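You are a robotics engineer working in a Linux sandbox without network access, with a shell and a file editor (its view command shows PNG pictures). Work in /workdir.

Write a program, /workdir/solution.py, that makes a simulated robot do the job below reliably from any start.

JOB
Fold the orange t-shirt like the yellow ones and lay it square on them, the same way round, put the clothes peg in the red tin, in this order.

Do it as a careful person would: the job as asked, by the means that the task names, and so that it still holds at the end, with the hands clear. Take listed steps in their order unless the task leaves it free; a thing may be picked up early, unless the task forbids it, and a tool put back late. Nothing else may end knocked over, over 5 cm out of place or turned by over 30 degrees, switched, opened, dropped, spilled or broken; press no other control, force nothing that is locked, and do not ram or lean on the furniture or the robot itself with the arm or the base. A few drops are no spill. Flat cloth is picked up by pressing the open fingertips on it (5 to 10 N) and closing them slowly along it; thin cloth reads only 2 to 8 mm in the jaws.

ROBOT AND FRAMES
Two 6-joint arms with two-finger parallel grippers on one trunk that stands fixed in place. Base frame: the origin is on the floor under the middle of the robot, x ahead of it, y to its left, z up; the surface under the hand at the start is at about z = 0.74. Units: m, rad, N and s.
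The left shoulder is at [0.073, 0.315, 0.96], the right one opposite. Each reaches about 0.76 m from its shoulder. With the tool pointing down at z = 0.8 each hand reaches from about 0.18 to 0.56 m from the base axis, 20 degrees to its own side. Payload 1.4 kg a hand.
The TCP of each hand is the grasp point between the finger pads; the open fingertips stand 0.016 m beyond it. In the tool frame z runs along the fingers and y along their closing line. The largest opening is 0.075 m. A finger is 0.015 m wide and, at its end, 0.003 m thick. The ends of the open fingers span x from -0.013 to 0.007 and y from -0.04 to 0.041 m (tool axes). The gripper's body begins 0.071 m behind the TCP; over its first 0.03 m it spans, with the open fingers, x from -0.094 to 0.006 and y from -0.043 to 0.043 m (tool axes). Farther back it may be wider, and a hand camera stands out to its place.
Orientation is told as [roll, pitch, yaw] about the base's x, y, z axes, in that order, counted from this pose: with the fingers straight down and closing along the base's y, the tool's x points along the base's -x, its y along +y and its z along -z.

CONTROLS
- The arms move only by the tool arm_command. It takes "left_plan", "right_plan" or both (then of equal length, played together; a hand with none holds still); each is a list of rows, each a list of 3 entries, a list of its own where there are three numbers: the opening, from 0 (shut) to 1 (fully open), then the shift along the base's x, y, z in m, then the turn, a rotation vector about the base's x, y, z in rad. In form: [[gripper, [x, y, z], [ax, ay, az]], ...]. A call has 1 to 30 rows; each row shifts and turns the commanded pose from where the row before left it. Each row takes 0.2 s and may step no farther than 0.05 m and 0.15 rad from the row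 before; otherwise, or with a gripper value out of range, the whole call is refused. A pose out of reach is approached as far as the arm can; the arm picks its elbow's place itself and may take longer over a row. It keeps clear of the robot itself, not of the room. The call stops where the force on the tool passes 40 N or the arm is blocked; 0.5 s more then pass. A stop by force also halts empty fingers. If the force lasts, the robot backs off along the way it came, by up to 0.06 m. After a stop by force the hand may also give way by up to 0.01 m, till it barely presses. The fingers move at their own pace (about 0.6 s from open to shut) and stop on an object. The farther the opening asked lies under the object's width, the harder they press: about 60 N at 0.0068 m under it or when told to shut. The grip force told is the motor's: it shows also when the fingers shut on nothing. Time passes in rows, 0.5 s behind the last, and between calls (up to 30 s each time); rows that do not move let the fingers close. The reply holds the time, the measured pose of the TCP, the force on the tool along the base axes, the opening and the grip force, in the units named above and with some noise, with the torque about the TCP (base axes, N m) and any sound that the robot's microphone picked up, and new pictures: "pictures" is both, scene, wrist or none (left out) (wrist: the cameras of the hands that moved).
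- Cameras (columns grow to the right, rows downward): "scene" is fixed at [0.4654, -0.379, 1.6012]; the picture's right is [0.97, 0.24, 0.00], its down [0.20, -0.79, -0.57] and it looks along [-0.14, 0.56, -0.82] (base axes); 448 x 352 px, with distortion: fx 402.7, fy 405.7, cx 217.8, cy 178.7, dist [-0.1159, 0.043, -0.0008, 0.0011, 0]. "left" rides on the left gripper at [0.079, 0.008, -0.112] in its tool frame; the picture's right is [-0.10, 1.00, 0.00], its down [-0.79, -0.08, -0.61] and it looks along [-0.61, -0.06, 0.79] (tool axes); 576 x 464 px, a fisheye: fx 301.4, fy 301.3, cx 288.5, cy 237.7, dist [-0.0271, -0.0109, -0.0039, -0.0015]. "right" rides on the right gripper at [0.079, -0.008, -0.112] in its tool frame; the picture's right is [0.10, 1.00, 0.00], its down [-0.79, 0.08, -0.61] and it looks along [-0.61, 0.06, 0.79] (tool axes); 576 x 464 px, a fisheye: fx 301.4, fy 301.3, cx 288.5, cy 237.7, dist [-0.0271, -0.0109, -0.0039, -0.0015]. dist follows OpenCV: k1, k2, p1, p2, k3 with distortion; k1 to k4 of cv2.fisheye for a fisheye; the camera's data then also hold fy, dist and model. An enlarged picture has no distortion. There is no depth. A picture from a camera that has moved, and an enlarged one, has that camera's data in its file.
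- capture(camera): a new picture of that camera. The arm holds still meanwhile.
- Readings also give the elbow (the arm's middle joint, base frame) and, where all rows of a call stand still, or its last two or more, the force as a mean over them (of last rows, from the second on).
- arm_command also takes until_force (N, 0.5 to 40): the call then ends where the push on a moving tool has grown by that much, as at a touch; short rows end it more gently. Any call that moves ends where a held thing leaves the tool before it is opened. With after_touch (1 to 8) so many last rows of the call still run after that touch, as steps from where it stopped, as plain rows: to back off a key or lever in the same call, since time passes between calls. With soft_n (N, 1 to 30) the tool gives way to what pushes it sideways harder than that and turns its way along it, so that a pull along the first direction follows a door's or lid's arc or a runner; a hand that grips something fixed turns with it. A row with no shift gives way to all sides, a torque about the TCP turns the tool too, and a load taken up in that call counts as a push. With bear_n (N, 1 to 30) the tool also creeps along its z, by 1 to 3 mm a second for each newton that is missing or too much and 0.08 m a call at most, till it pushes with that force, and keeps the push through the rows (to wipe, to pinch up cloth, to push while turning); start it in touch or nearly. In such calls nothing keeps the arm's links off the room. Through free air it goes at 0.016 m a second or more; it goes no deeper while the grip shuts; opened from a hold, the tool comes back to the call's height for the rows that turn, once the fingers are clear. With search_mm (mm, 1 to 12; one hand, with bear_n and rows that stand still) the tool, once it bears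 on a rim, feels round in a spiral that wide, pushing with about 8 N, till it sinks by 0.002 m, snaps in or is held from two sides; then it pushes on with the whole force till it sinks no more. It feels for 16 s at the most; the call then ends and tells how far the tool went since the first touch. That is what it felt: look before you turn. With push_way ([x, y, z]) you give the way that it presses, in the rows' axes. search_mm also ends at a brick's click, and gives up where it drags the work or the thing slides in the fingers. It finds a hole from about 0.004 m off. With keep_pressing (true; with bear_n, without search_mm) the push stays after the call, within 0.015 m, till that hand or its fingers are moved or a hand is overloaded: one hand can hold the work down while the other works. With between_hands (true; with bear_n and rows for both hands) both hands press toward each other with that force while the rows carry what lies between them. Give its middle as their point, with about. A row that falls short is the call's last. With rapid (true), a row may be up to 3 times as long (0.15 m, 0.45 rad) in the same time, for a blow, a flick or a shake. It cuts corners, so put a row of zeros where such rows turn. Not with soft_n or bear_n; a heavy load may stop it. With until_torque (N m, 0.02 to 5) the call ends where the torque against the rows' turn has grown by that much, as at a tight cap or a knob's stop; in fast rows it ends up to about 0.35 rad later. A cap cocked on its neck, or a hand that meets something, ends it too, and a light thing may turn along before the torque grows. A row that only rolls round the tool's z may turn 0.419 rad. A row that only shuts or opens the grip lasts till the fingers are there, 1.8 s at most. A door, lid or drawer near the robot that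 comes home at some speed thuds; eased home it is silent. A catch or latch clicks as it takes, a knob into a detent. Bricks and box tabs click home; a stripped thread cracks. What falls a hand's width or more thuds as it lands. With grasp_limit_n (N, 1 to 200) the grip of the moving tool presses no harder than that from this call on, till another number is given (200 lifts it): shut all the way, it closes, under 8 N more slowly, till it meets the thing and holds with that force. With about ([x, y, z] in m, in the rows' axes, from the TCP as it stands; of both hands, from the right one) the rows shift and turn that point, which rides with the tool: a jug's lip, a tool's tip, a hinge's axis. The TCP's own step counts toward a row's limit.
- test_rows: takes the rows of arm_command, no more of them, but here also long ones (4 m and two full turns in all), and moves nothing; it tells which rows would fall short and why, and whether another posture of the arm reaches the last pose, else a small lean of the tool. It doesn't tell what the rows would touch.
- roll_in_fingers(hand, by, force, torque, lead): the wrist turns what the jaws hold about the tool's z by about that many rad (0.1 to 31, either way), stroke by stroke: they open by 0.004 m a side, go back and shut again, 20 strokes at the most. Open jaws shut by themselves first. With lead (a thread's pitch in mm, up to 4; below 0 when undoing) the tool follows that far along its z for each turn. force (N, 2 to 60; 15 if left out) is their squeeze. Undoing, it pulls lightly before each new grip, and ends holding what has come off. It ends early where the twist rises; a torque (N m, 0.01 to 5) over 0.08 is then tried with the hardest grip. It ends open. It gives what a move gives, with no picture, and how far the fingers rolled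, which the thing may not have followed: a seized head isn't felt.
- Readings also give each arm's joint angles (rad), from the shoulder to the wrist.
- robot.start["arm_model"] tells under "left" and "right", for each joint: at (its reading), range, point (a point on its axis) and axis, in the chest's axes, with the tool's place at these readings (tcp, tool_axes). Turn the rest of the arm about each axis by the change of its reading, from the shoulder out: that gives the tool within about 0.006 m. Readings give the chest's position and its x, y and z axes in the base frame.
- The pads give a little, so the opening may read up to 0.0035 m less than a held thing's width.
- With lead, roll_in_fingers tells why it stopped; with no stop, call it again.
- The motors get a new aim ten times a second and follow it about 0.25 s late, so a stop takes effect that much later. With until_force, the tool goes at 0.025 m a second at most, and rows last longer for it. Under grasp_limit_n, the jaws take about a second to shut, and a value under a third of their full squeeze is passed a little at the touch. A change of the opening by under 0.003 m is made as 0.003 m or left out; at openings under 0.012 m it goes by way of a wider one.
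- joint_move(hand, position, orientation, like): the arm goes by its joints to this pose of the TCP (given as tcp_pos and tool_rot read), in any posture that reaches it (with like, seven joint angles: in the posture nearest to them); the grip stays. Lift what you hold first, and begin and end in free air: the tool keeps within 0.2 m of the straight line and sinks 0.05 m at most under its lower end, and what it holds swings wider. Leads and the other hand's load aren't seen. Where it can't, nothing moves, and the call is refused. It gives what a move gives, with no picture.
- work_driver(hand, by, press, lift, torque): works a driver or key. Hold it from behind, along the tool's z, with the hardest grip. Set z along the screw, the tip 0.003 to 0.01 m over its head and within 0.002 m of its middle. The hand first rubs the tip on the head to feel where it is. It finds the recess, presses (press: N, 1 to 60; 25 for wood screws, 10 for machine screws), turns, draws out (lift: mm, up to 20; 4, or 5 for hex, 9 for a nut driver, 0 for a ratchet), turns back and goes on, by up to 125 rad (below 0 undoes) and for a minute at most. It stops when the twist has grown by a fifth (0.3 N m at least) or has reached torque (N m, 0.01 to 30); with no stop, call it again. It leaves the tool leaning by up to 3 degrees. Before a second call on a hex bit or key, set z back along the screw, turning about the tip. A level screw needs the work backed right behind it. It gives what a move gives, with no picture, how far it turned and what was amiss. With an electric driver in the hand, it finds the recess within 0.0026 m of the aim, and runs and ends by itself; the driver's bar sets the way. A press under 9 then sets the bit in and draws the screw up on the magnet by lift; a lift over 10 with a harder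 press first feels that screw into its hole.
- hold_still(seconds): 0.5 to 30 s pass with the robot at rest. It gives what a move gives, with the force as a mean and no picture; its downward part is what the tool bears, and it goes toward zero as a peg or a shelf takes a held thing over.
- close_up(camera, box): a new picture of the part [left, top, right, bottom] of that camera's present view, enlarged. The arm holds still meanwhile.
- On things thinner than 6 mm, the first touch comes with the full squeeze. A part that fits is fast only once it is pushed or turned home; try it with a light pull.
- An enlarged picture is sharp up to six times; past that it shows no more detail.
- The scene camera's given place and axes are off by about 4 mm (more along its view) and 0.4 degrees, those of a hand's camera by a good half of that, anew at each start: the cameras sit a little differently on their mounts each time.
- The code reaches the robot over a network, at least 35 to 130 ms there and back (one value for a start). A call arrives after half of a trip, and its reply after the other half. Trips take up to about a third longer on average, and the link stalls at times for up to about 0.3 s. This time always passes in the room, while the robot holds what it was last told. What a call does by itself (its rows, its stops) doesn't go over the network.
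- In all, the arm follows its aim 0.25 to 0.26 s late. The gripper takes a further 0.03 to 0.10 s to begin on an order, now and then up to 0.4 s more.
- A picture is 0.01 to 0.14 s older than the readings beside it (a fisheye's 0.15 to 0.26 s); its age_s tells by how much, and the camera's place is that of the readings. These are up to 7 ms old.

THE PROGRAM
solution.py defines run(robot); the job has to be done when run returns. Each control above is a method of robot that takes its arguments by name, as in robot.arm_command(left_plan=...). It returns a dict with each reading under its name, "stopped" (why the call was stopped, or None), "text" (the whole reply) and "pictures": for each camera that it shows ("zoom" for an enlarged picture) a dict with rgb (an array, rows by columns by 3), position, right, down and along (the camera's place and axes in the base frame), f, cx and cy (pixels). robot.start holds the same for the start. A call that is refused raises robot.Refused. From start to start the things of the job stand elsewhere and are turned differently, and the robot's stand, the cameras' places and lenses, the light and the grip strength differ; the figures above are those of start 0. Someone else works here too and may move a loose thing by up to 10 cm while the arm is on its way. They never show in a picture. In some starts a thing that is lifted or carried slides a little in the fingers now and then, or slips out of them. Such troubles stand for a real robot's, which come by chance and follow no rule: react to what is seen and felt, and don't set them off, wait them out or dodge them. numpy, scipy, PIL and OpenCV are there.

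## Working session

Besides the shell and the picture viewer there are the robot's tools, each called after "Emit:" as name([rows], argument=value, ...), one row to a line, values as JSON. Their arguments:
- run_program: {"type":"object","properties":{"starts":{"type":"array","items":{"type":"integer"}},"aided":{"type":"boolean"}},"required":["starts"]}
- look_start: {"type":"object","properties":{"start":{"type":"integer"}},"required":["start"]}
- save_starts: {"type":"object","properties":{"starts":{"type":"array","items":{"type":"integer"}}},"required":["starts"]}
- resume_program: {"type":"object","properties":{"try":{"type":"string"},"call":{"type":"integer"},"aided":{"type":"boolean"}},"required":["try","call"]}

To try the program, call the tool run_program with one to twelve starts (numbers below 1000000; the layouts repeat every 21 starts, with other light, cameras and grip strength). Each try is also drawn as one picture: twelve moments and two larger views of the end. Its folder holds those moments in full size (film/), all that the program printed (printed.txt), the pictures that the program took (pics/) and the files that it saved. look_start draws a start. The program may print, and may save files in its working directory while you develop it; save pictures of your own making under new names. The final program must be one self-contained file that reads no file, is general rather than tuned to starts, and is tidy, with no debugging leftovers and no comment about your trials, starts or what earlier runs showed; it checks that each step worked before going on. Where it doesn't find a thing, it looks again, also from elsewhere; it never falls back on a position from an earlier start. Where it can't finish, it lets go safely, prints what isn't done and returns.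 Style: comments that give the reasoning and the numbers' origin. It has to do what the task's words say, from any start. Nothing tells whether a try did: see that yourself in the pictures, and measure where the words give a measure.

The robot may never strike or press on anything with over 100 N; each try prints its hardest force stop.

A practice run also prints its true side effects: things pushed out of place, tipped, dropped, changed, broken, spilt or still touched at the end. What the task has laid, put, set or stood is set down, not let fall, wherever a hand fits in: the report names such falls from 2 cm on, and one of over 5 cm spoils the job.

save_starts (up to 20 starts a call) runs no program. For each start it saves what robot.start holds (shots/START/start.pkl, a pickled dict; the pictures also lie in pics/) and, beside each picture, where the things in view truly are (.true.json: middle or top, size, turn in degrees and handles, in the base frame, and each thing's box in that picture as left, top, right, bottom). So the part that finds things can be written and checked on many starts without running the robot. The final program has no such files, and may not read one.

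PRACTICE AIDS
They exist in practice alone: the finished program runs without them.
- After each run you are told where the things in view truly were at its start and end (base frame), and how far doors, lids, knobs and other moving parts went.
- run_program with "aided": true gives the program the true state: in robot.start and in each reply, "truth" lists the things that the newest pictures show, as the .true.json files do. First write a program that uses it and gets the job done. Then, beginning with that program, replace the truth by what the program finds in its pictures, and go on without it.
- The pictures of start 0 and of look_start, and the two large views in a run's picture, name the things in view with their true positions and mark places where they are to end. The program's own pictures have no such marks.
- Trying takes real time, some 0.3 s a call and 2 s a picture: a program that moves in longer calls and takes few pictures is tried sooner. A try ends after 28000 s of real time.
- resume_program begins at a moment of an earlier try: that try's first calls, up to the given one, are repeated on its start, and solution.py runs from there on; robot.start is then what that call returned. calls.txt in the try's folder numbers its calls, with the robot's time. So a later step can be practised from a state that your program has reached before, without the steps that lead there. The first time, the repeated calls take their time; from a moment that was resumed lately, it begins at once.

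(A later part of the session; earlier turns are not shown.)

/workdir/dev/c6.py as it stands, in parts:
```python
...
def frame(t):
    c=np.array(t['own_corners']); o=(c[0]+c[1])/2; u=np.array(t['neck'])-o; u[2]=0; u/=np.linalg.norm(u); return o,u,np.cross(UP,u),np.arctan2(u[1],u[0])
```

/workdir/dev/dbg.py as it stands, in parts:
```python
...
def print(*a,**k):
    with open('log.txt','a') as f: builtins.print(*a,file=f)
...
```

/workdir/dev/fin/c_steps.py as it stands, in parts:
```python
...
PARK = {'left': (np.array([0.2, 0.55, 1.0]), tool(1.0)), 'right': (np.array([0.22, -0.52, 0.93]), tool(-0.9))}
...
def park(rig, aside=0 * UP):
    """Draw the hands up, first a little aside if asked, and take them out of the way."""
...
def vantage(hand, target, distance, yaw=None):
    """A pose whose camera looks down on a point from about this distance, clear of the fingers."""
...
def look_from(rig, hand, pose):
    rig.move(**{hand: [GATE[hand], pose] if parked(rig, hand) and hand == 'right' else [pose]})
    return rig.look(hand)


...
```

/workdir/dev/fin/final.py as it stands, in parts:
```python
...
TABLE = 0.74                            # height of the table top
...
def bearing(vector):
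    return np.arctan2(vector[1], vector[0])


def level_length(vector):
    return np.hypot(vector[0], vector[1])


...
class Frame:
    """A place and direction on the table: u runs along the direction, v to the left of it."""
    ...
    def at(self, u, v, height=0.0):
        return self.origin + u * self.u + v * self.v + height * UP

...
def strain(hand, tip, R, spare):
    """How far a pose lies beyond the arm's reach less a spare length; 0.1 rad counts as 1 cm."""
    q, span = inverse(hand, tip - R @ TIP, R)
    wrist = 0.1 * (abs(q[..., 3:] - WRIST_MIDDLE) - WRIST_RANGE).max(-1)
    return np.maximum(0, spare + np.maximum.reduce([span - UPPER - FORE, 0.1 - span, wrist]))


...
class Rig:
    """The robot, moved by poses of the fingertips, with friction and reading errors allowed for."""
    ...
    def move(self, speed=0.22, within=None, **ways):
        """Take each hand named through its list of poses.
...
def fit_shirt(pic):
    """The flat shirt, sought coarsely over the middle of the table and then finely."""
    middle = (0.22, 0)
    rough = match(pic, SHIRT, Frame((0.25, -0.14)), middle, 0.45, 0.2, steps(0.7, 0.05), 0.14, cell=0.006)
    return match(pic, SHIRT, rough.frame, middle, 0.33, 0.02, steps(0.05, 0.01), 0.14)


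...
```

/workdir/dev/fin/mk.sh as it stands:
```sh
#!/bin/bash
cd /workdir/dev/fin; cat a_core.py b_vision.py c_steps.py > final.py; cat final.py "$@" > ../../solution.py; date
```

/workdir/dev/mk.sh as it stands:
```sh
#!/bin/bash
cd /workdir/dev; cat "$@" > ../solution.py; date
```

View /workdir/dev/o42.png

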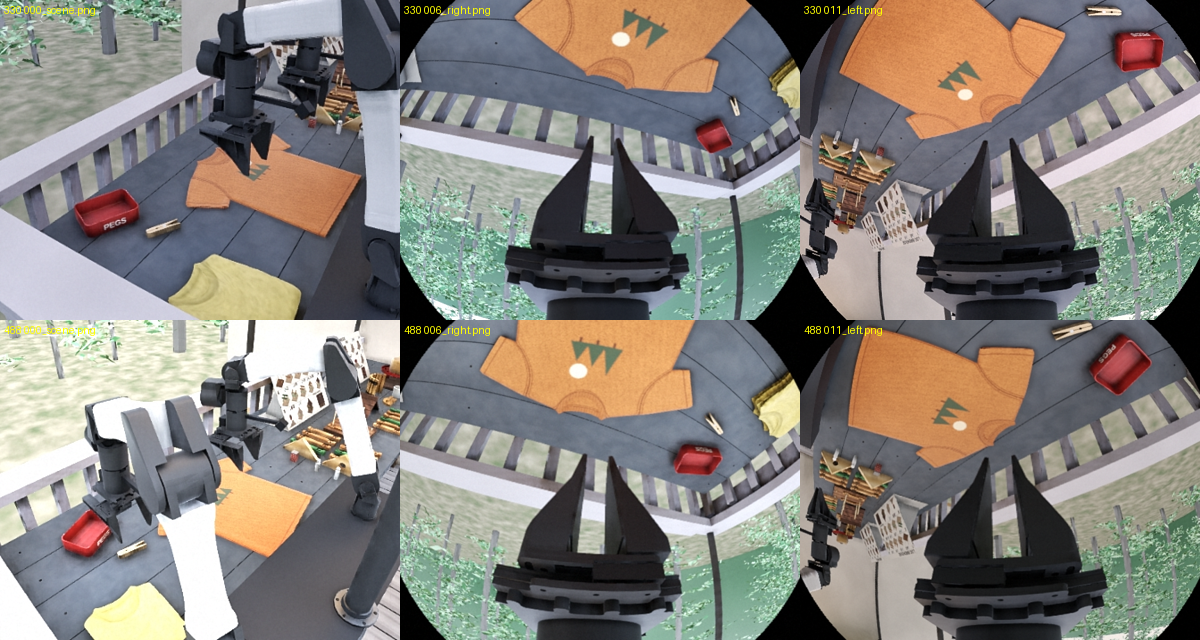

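```bash
cd /workdir/dev/fin; cp c_steps.py c_steps_run42.py; cp final.py final_run42.py; cat > w13.py <<'E'


def run(robot):
    rig = Rig(robot)
    t = [t for t in robot.start['truth'] if t['name'].startswith('orange')][0]
    c = np.array(t['own_corners']); o = (c[0] + c[1]) / 2; a = bearing(np.array(t['neck']) - o)
    rig.move(left=[PARK['left']], right=[PARK['right']])
    out = []
    for hand, x, y, yaw in (('left', 0.45, 0.0, None), ('left', 0.38, 0.0, None), ('right', 0.33, -0.2, None), ('right', 0.3, -0.14, None), ('right', 0.4, -0.25, 1.3)):
        f = fit_shirt(look_from(rig, hand, vantage(hand, np.array([x, y, TABLE]), 0.46, yaw)))
        out.append('%.2f/%2.0f/%2.0f' % (f.misfit, level_length(f.frame.at(0.23, 0) - Frame(o, a).at(0.23, 0)) * 1e3, np.degrees(f.frame.angle - a)))
        park(rig)
    open('probe.txt', 'w').write('  '.join(out) + '\n')
E
./mk.sh w13.py; (timeout 300 python3 - <<'E'
from final import *
for hand,x,y,yaw in (('left', 0.45, 0.0, None), ('left', 0.38, 0.0, None), ('right', 0.33, -0.2, None), ('right', 0.3, -0.14, None), ('right', 0.4, -0.25, 1.3)):
    tip,R=vantage(hand,np.array([x,y,TABLE]),0.46,yaw); print(hand,tip.round(2),R[:,2].round(2),strain(hand,tip,R,0.0).round(3))
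E
)
```

```text
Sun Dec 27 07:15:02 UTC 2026
left [0.39 0.04 1.07] [ 0.35 -0.27 -0.9 ] 0.0
left [0.37 0.01 1.07] [ 0.16 -0.15 -0.97] 0.033
right [ 0.33 -0.2   1.07] [ 0.24  0.09 -0.97] 0.0
right [ 0.3  -0.14  1.07] [ 0.22  0.15 -0.96] 0.0
right [ 0.4  -0.25  1.07] [ 0.39 -0.18 -0.9 ] 0.0
```

Emit:
run_program(starts=[13,12,18,19,3,11], aided=true)

```text
start 13: the program ran to its end; ended at 52 s after 21 calls; force stops 0; side effects: none; picture: runs/043_start13/film.png
truly, at the start (base frame, m): orange t-shirt middle [0.562, -0.14, 0.742], its own corners (two of the hem, then the upper outer ends) [[0.348, 0.049, 0.742], [0.315, -0.283, 0.742], [0.652, -0.402, 0.743], [0.701, 0.1, 0.743]], the middle of its top edge [0.764, -0.159, 0.742], 100% lying open; clothes peg middle [0.548, 0.263, 0.747], turned -92.0 degrees; peg tin top [0.697, 0.346, 0.744], turned -128.0 degrees; folded yellow t-shirt middle [0.364, 0.279, 0.771], turned -85.0 degrees; folded yellow t-shirt middle [0.377, 0.275, 0.75], turned -88.0 degrees
truly, at the end (base frame, m): orange t-shirt middle [0.562, -0.14, 0.742], its own corners (two of the hem, then the upper outer ends) [[0.348, 0.049, 0.742], [0.315, -0.283, 0.742], [0.652, -0.402, 0.743], [0.701, 0.1, 0.743]], the middle of its top edge [0.764, -0.159, 0.742], 100% lying open; clothes peg middle [0.548, 0.263, 0.747], turned -92.0 degrees; peg tin top [0.697, 0.346, 0.744], turned -128.0 degrees; porch post middle [0.34, -0.525, 0.764], turned -90.0 degrees; gable with a hole middle [0.345, -0.585, 0.777], turned 0.0 degrees; long plain log middle [0.345, -0.645, 0.75], turned 0.0 degrees; porch post middle [0.42, -0.525, 0.764], turned -90.0 degrees; long green log middle [0.345, -0.695, 0.75], turned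 0.0 degrees; long plain log middle [0.345, -0.745, 0.75], turned 0.0 degrees; chimney middle [0.52, -0.525, 0.759], turned -90.0 degrees; plain gable middle [0.525, -0.585, 0.777], turned 0.0 degrees; long plain log middle [0.345, -0.795, 0.75], turned 0.0 degrees; long green log middle [0.525, -0.645, 0.75], turned 0.0 degrees; long plain log middle [0.525, -0.695, 0.75], turned 0.0 degrees; folded yellow t-shirt middle [0.364, 0.279, 0.771], turned -85.0 degrees; long plain log middle [0.525, -0.745, 0.75], turned 0.0 degrees

start 12: the program ran to its end; ended at 52 s after 21 calls; force stops 0; side effects: none; picture: runs/043_start12/film.png
truly, at the start (base frame, m): orange t-shirt middle [0.423, -0.221, 0.742], its own corners (two of the hem, then the upper outer ends) [[0.193, -0.053, 0.742], [0.19, -0.385, 0.742], [0.536, -0.474, 0.743], [0.54, 0.03, 0.743]], the middle of its top edge [0.626, -0.223, 0.742], 100% lying open; clothes peg middle [0.519, 0.378, 0.747], turned -135.0 degrees; peg tin top [0.628, 0.169, 0.744], turned -65.0 degrees; folded yellow t-shirt middle [0.285, 0.295, 0.771], turned -89.0 degrees; folded yellow t-shirt middle [0.295, 0.287, 0.75], turned -92.0 degrees; red tin middle [0.628, 0.169, 0.76], turned -65.0 degrees
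truly, at the end (base frame, m): orange t-shirt middle [0.423, -0.221, 0.742], its own corners (two of the hem, then the upper outer ends) [[0.193, -0.053, 0.742], [0.19, -0.385, 0.742], [0.536, -0.474, 0.743], [0.54, 0.03, 0.743]], the middle of its top edge [0.626, -0.223, 0.742], 100% lying open; clothes peg middle [0.519, 0.378, 0.747], turned -135.0 degrees; peg tin top [0.628, 0.169, 0.744], turned -65.0 degrees; porch post middle [0.24, -0.575, 0.764], turned -90.0 degrees; gable with a hole middle [0.245, -0.635, 0.777], turned 0.0 degrees; porch post middle [0.32, -0.575, 0.764], turned -90.0 degrees; long plain log middle [0.245, -0.695, 0.75], turned 0.0 degrees; chimney middle [0.42, -0.575, 0.759], turned -90.0 degrees; long green log middle [0.245, -0.745, 0.75], turned 0.0 degrees; plain gable middle [0.425, -0.635, 0.777], turned 0.0 degrees; long plain log middle [0.245, -0.795, 0.75], turned 0.0 degrees; long green log middle [0.425, -0.695, 0.75], turned 0.0 degrees; long plain log middle [0.425, -0.745, 0.75], turned 0.0 degrees; long plain log middle [0.245, -0.845, 0.75], turned 0.0 degrees; folded yellow t-shirt middle [0.285, 0.295, 0.771], turned -89.0 degrees; long plain log middle [0.425, -0.795, 0.75], turned 0.0 degrees

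start 18: the program ran to its end; ended at 53 s after 21 calls; force stops 0; side effects: none; picture: runs/043_start18/film.png
truly, at the start (base frame, m): orange t-shirt middle [0.416, -0.087, 0.742], its own corners (two of the hem, then the upper outer ends) [[0.196, 0.093, 0.742], [0.175, -0.239, 0.742], [0.515, -0.346, 0.743], [0.546, 0.157, 0.743]], the middle of its top edge [0.619, -0.1, 0.742], 100% lying open; clothes peg middle [0.522, 0.289, 0.747], turned -50.0 degrees; peg tin top [0.672, 0.353, 0.744], turned -88.0 degrees; folded yellow t-shirt middle [0.293, 0.322, 0.771], turned -84.0 degrees; folded yellow t-shirt middle [0.307, 0.319, 0.75], turned -86.0 degrees
truly, at the end (base frame, m): orange t-shirt middle [0.416, -0.087, 0.742], its own corners (two of the hem, then the upper outer ends) [[0.196, 0.093, 0.742], [0.175, -0.239, 0.742], [0.515, -0.346, 0.743], [0.546, 0.157, 0.743]], the middle of its top edge [0.619, -0.1, 0.742], 100% lying open; clothes peg middle [0.522, 0.289, 0.747], turned -50.0 degrees; peg tin top [0.672, 0.353, 0.744], turned -88.0 degrees; gable with a hole middle [0.245, -0.535, 0.777], turned 0.0 degrees; porch post middle [0.24, -0.475, 0.764], turned -90.0 degrees; porch post middle [0.32, -0.475, 0.764], turned -90.0 degrees; long plain log middle [0.245, -0.595, 0.75], turned 0.0 degrees; long green log middle [0.245, -0.645, 0.75], turned 0.0 degrees; long plain log middle [0.245, -0.695, 0.75], turned 0.0 degrees; plain gable middle [0.425, -0.535, 0.777], turned 0.0 degrees; chimney middle [0.42, -0.475, 0.759], turned -90.0 degrees; long green log middle [0.425, -0.595, 0.75], turned 0.0 degrees; long plain log middle [0.245, -0.745, 0.75], turned 0.0 degrees; long plain log middle [0.425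, -0.645, 0.75], turned 0.0 degrees; long plain log middle [0.425, -0.695, 0.75], turned 0.0 degrees; folded yellow t-shirt middle [0.293, 0.322, 0.771], turned -84.0 degrees

start 19: the program ran to its end; ended at 53 s after 21 calls; force stops 0; side effects: none; picture: runs/043_start19/film.png
truly, at the start (base frame, m): orange t-shirt middle [0.517, -0.125, 0.742], its own corners (two of the hem, then the upper outer ends) [[0.237, -0.068, 0.742], [0.373, -0.372, 0.742], [0.724, -0.309, 0.743], [0.518, 0.151, 0.742]], the middle of its top edge [0.702, -0.043, 0.742], 100% lying open; clothes peg middle [0.558, 0.218, 0.747], turned 61.0 degrees; peg tin top [0.669, 0.301, 0.744], turned -98.0 degrees; folded yellow t-shirt middle [0.336, 0.322, 0.771], turned -94.0 degrees; folded yellow t-shirt middle [0.345, 0.309, 0.75], turned -97.0 degrees
truly, at the end (base frame, m): orange t-shirt middle [0.517, -0.125, 0.742], its own corners (two of the hem, then the upper outer ends) [[0.237, -0.068, 0.742], [0.373, -0.372, 0.742], [0.724, -0.309, 0.743], [0.518, 0.151, 0.742]], the middle of its top edge [0.702, -0.043, 0.742], 100% lying open; clothes peg middle [0.558, 0.218, 0.747], turned 61.0 degrees; peg tin top [0.669, 0.301, 0.744], turned -98.0 degrees; porch post middle [0.29, -0.525, 0.764], turned -90.0 degrees; gable with a hole middle [0.295, -0.585, 0.777], turned 0.0 degrees; porch post middle [0.37, -0.525, 0.764], turned -90.0 degrees; long plain log middle [0.295, -0.645, 0.75], turned 0.0 degrees; long green log middle [0.295, -0.695, 0.75], turned 0.0 degrees; chimney middle [0.47, -0.525, 0.759], turned -90.0 degrees; long plain log middle [0.295, -0.745, 0.75], turned 0.0 degrees; plain gable middle [0.475, -0.585, 0.777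], turned 0.0 degrees; long green log middle [0.475, -0.645, 0.75], turned 0.0 degrees; long plain log middle [0.295, -0.795, 0.75], turned 0.0 degrees; folded yellow t-shirt middle [0.336, 0.322, 0.771], turned -94.0 degrees; long plain log middle [0.475, -0.695, 0.75], turned 0.0 degrees; folded yellow t-shirt middle [0.345, 0.309, 0.75], turned -97.0 degrees

start 3: the program ran to its end; ended at 52 s after 21 calls; force stops 0; side effects: none; picture: runs/043_start3/film.png
truly, at the start (base frame, m): orange t-shirt middle [0.41, -0.187, 0.742], its own corners (two of the hem, then the upper outer ends) [[0.176, -0.024, 0.742], [0.181, -0.357, 0.742], [0.529, -0.437, 0.742], [0.521, 0.067, 0.743]], the middle of its top edge [0.613, -0.184, 0.742], 100% lying open; clothes peg middle [0.474, 0.278, 0.747], turned -90.0 degrees; peg tin top [0.592, 0.255, 0.744], turned -65.0 degrees; folded yellow t-shirt middle [0.292, 0.279, 0.771], turned -79.0 degrees; folded yellow t-shirt middle [0.305, 0.279, 0.75], turned -82.0 degrees
truly, at the end (base frame, m): orange t-shirt middle [0.41, -0.187, 0.742], its own corners (two of the hem, then the upper outer ends) [[0.176, -0.024, 0.742], [0.181, -0.357, 0.742], [0.529, -0.437, 0.742], [0.521, 0.067, 0.743]], the middle of its top edge [0.613, -0.184, 0.742], 100% lying open; clothes peg middle [0.474, 0.278, 0.747], turned -90.0 degrees; peg tin top [0.592, 0.255, 0.744], turned -65.0 degrees; porch post middle [0.24, -0.575, 0.764], turned -90.0 degrees; porch post middle [0.32, -0.575, 0.764], turned -90.0 degrees; gable with a hole middle [0.245, -0.635, 0.777], turned 0.0 degrees; long plain log middle [0.245, -0.695, 0.75], turned 0.0 degrees; chimney middle [0.42, -0.575, 0.759], turned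 -90.0 degrees; plain gable middle [0.425, -0.635, 0.777], turned 0.0 degrees; long green log middle [0.245, -0.745, 0.75], turned 0.0 degrees; long green log middle [0.425, -0.695, 0.75], turned 0.0 degrees; long plain log middle [0.245, -0.795, 0.75], turned 0.0 degrees; long plain log middle [0.425, -0.745, 0.75], turned 0.0 degrees; folded yellow t-shirt middle [0.292, 0.279, 0.771], turned -79.0 degrees; long plain log middle [0.245, -0.845, 0.75], turned 0.0 degrees; long plain log middle [0.425, -0.795, 0.75], turned 0.0 degrees

start 11: the program ran to its end; ended at 53 s after 21 calls; force stops 0; side effects: none; picture: runs/043_start11/film.png
truly, at the start (base frame, m): orange t-shirt middle [0.503, -0.158, 0.742], its own corners (two of the hem, then the upper outer ends) [[0.224, -0.1, 0.742], [0.358, -0.404, 0.742], [0.709, -0.343, 0.743], [0.506, 0.119, 0.743]], the middle of its top edge [0.688, -0.077, 0.742], 100% lying open; clothes peg middle [0.539, 0.258, 0.747], turned -83.0 degrees; peg tin top [0.679, 0.31, 0.744], turned -94.0 degrees; folded yellow t-shirt middle [0.314, 0.307, 0.771], turned -93.0 degrees; folded yellow t-shirt middle [0.324, 0.296, 0.75], turned -95.0 degrees; red tin middle [0.679, 0.31, 0.76], turned -94.0 degrees
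truly, at the end (base frame, m): orange t-shirt middle [0.503, -0.158, 0.742], its own corners (two of the hem, then the upper outer ends) [[0.224, -0.1, 0.742], [0.358, -0.404, 0.742], [0.709, -0.343, 0.743], [0.506, 0.119, 0.743]], the middle of its top edge [0.688, -0.077, 0.742], 100% lying open; clothes peg middle [0.539, 0.258, 0.747], turned -83.0 degrees; peg tin top [0.679, 0.31, 0.744], turned -94.0 degrees; porch post middle [0.29, -0.525, 0.764], turned -90.0 degrees; gable with a hole middle [0.295, -0.585, 0.777], turned 0.0 degrees; porch post middle [0.37, -0.525, 0.764], turned -90.0 degrees; long plain log middle [0.295, -0.645, 0.75], turned 0.0 degrees; long green log middle [0.295, -0.695, 0.75], turned 0.0 degrees; long plain log middle [0.295, -0.745, 0.75], turned 0.0 degrees; chimney middle [0.47, -0.525, 0.759], turned -90.0 degrees; plain gable middle [0.475, -0.585, 0.777], turned 0.0 degrees; long plain log middle [0.295, -0.795, 0.75], turned 0.0 degrees; long green log middle [0.475, -0.645, 0.75], turned 0.0 degrees; long plain log middle [0.475, -0.695, 0.75], turned 0.0 degrees; folded yellow t-shirt middle [0.314, 0.307, 0.771], turned -93.0 degrees; folded yellow t-shirt middle [0.324, 0.296, 0.75], turned -95.0 degrees
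```

```bash
cd /workdir; for f in runs/043_start*/probe.txt; do echo $f; cat $f; done; cd dev/fin; cat mk.sh; grep -n "def find_shirt" -A45 c_steps.py
```

```text
runs/043_start11/probe.txt
0.07/27/-0  0.08/28/-0  0.05/25/-5  0.08/37/-5  0.14/ 2/-5
runs/043_start12/probe.txt
0.08/26/-0  0.08/24/ 1  0.31/47/-1  0.30/46/-1  0.10/30/-1
runs/043_start13/probe.txt
0.13/53/-2  0.13/44/-4  0.07/10/-0  0.06/17/-0  0.19/ 8/ 0
runs/043_start18/probe.txt
0.20/40/ 1  0.19/43/ 1  0.08/23/ 0  0.07/24/-0  0.22/12/-0
runs/043_start19/probe.txt
0.05/ 3/-2  0.04/ 8/-2  0.13/26/-3  0.09/26/-1  0.27/24/-3
runs/043_start3/probe.txt
0.06/20/-2  0.06/14/-2  0.10/20/-0  0.11/20/-1  0.12/17/-1
#!/bin/bash
cd /workdir/dev/fin; cat a_core.py b_vision.py c_steps.py > final.py; cat final.py "$@" > ../../solution.py; date
133:def find_shirt(rig):
134-    """The flat shirt's frame: from the scene camera, else from either hand's, high over the table."""
135-    found = fit_shirt(rig.overview((0.15, 0.8), (-0.5, 0.2)))
136-    for hand, y in (('right', -0.2), ('left', 0.0)):
137-        if found.misfit > GOOD:
138-            found = fit_shirt(look_from(rig, hand, vantage(hand, np.array([0.45, y, TABLE]), 0.46)))
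139-            park(rig)
140-    if found.misfit > GOOD:
141-        raise Stuck('the orange shirt is not to be seen lying flat')
142-    return found.frame
143-
144-
145-def calibrate(rig, shirt):
146-    """Find both arms' errors from views of the shirt. Gives its frame as they see it, or None."""
147-    pics = []
148-    rig.grip = dict.fromkeys(HANDS, NARROW)
149-    for hand, views in VIEWS.items():
150-        way = [GATE[hand]]
151-        for x, y, height, yaw, pitch in views:
152-            tip = shirt.at(0.23, 0, height) + [x, y, 0]
153-            outward = bearing(tip - BASE[hand])
154-            R = tool(np.clip(np.radians(yaw), outward - 1.7, outward + 1.7), np.radians(pitch))
155-            rig.move(**{hand: way + [(tip, R)]})
156-            pics.append(rig.look(hand))
157-            way = []
158-        if hand == 'right':
159-            rig.move(right=[GATE[hand], PARK[hand]])
160-    solution = solve_errors(pics, shirt)
161-    if solution is None:
162-        return None
163-    rig.errors, shirt = solution
164-    return shirt
165-
166-
167-def shoulder_pose(shirt):
168-    """The right hand's most upright pose at the shoulder pinch, with its jaws closing across the shirt."""
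169-    tip = shirt.at(*SHOULDER)
170-    outward = bearing(tip - BASE['right'])
171-    # Heading straight outward reaches farthest; start halfway between that and the shirt's direction.
172-    shares, pitches = combinations(np.arange(0, 1.01, 0.1), np.arange(0.3, 1.3, 0.03))
173-    twists = shares * (outward - shirt.angle) / 2
174-    options = np.array(list(map(tool, (outward + shirt.angle) / 2 + twists, pitches)))
175-    beyond = strain_rising('right', tip, options, 0.018, 0.04)
176-    return tip, options[np.argmin(pitches + 0.7 * abs(twists) + 1e4 * beyond)]
177-
178-
```

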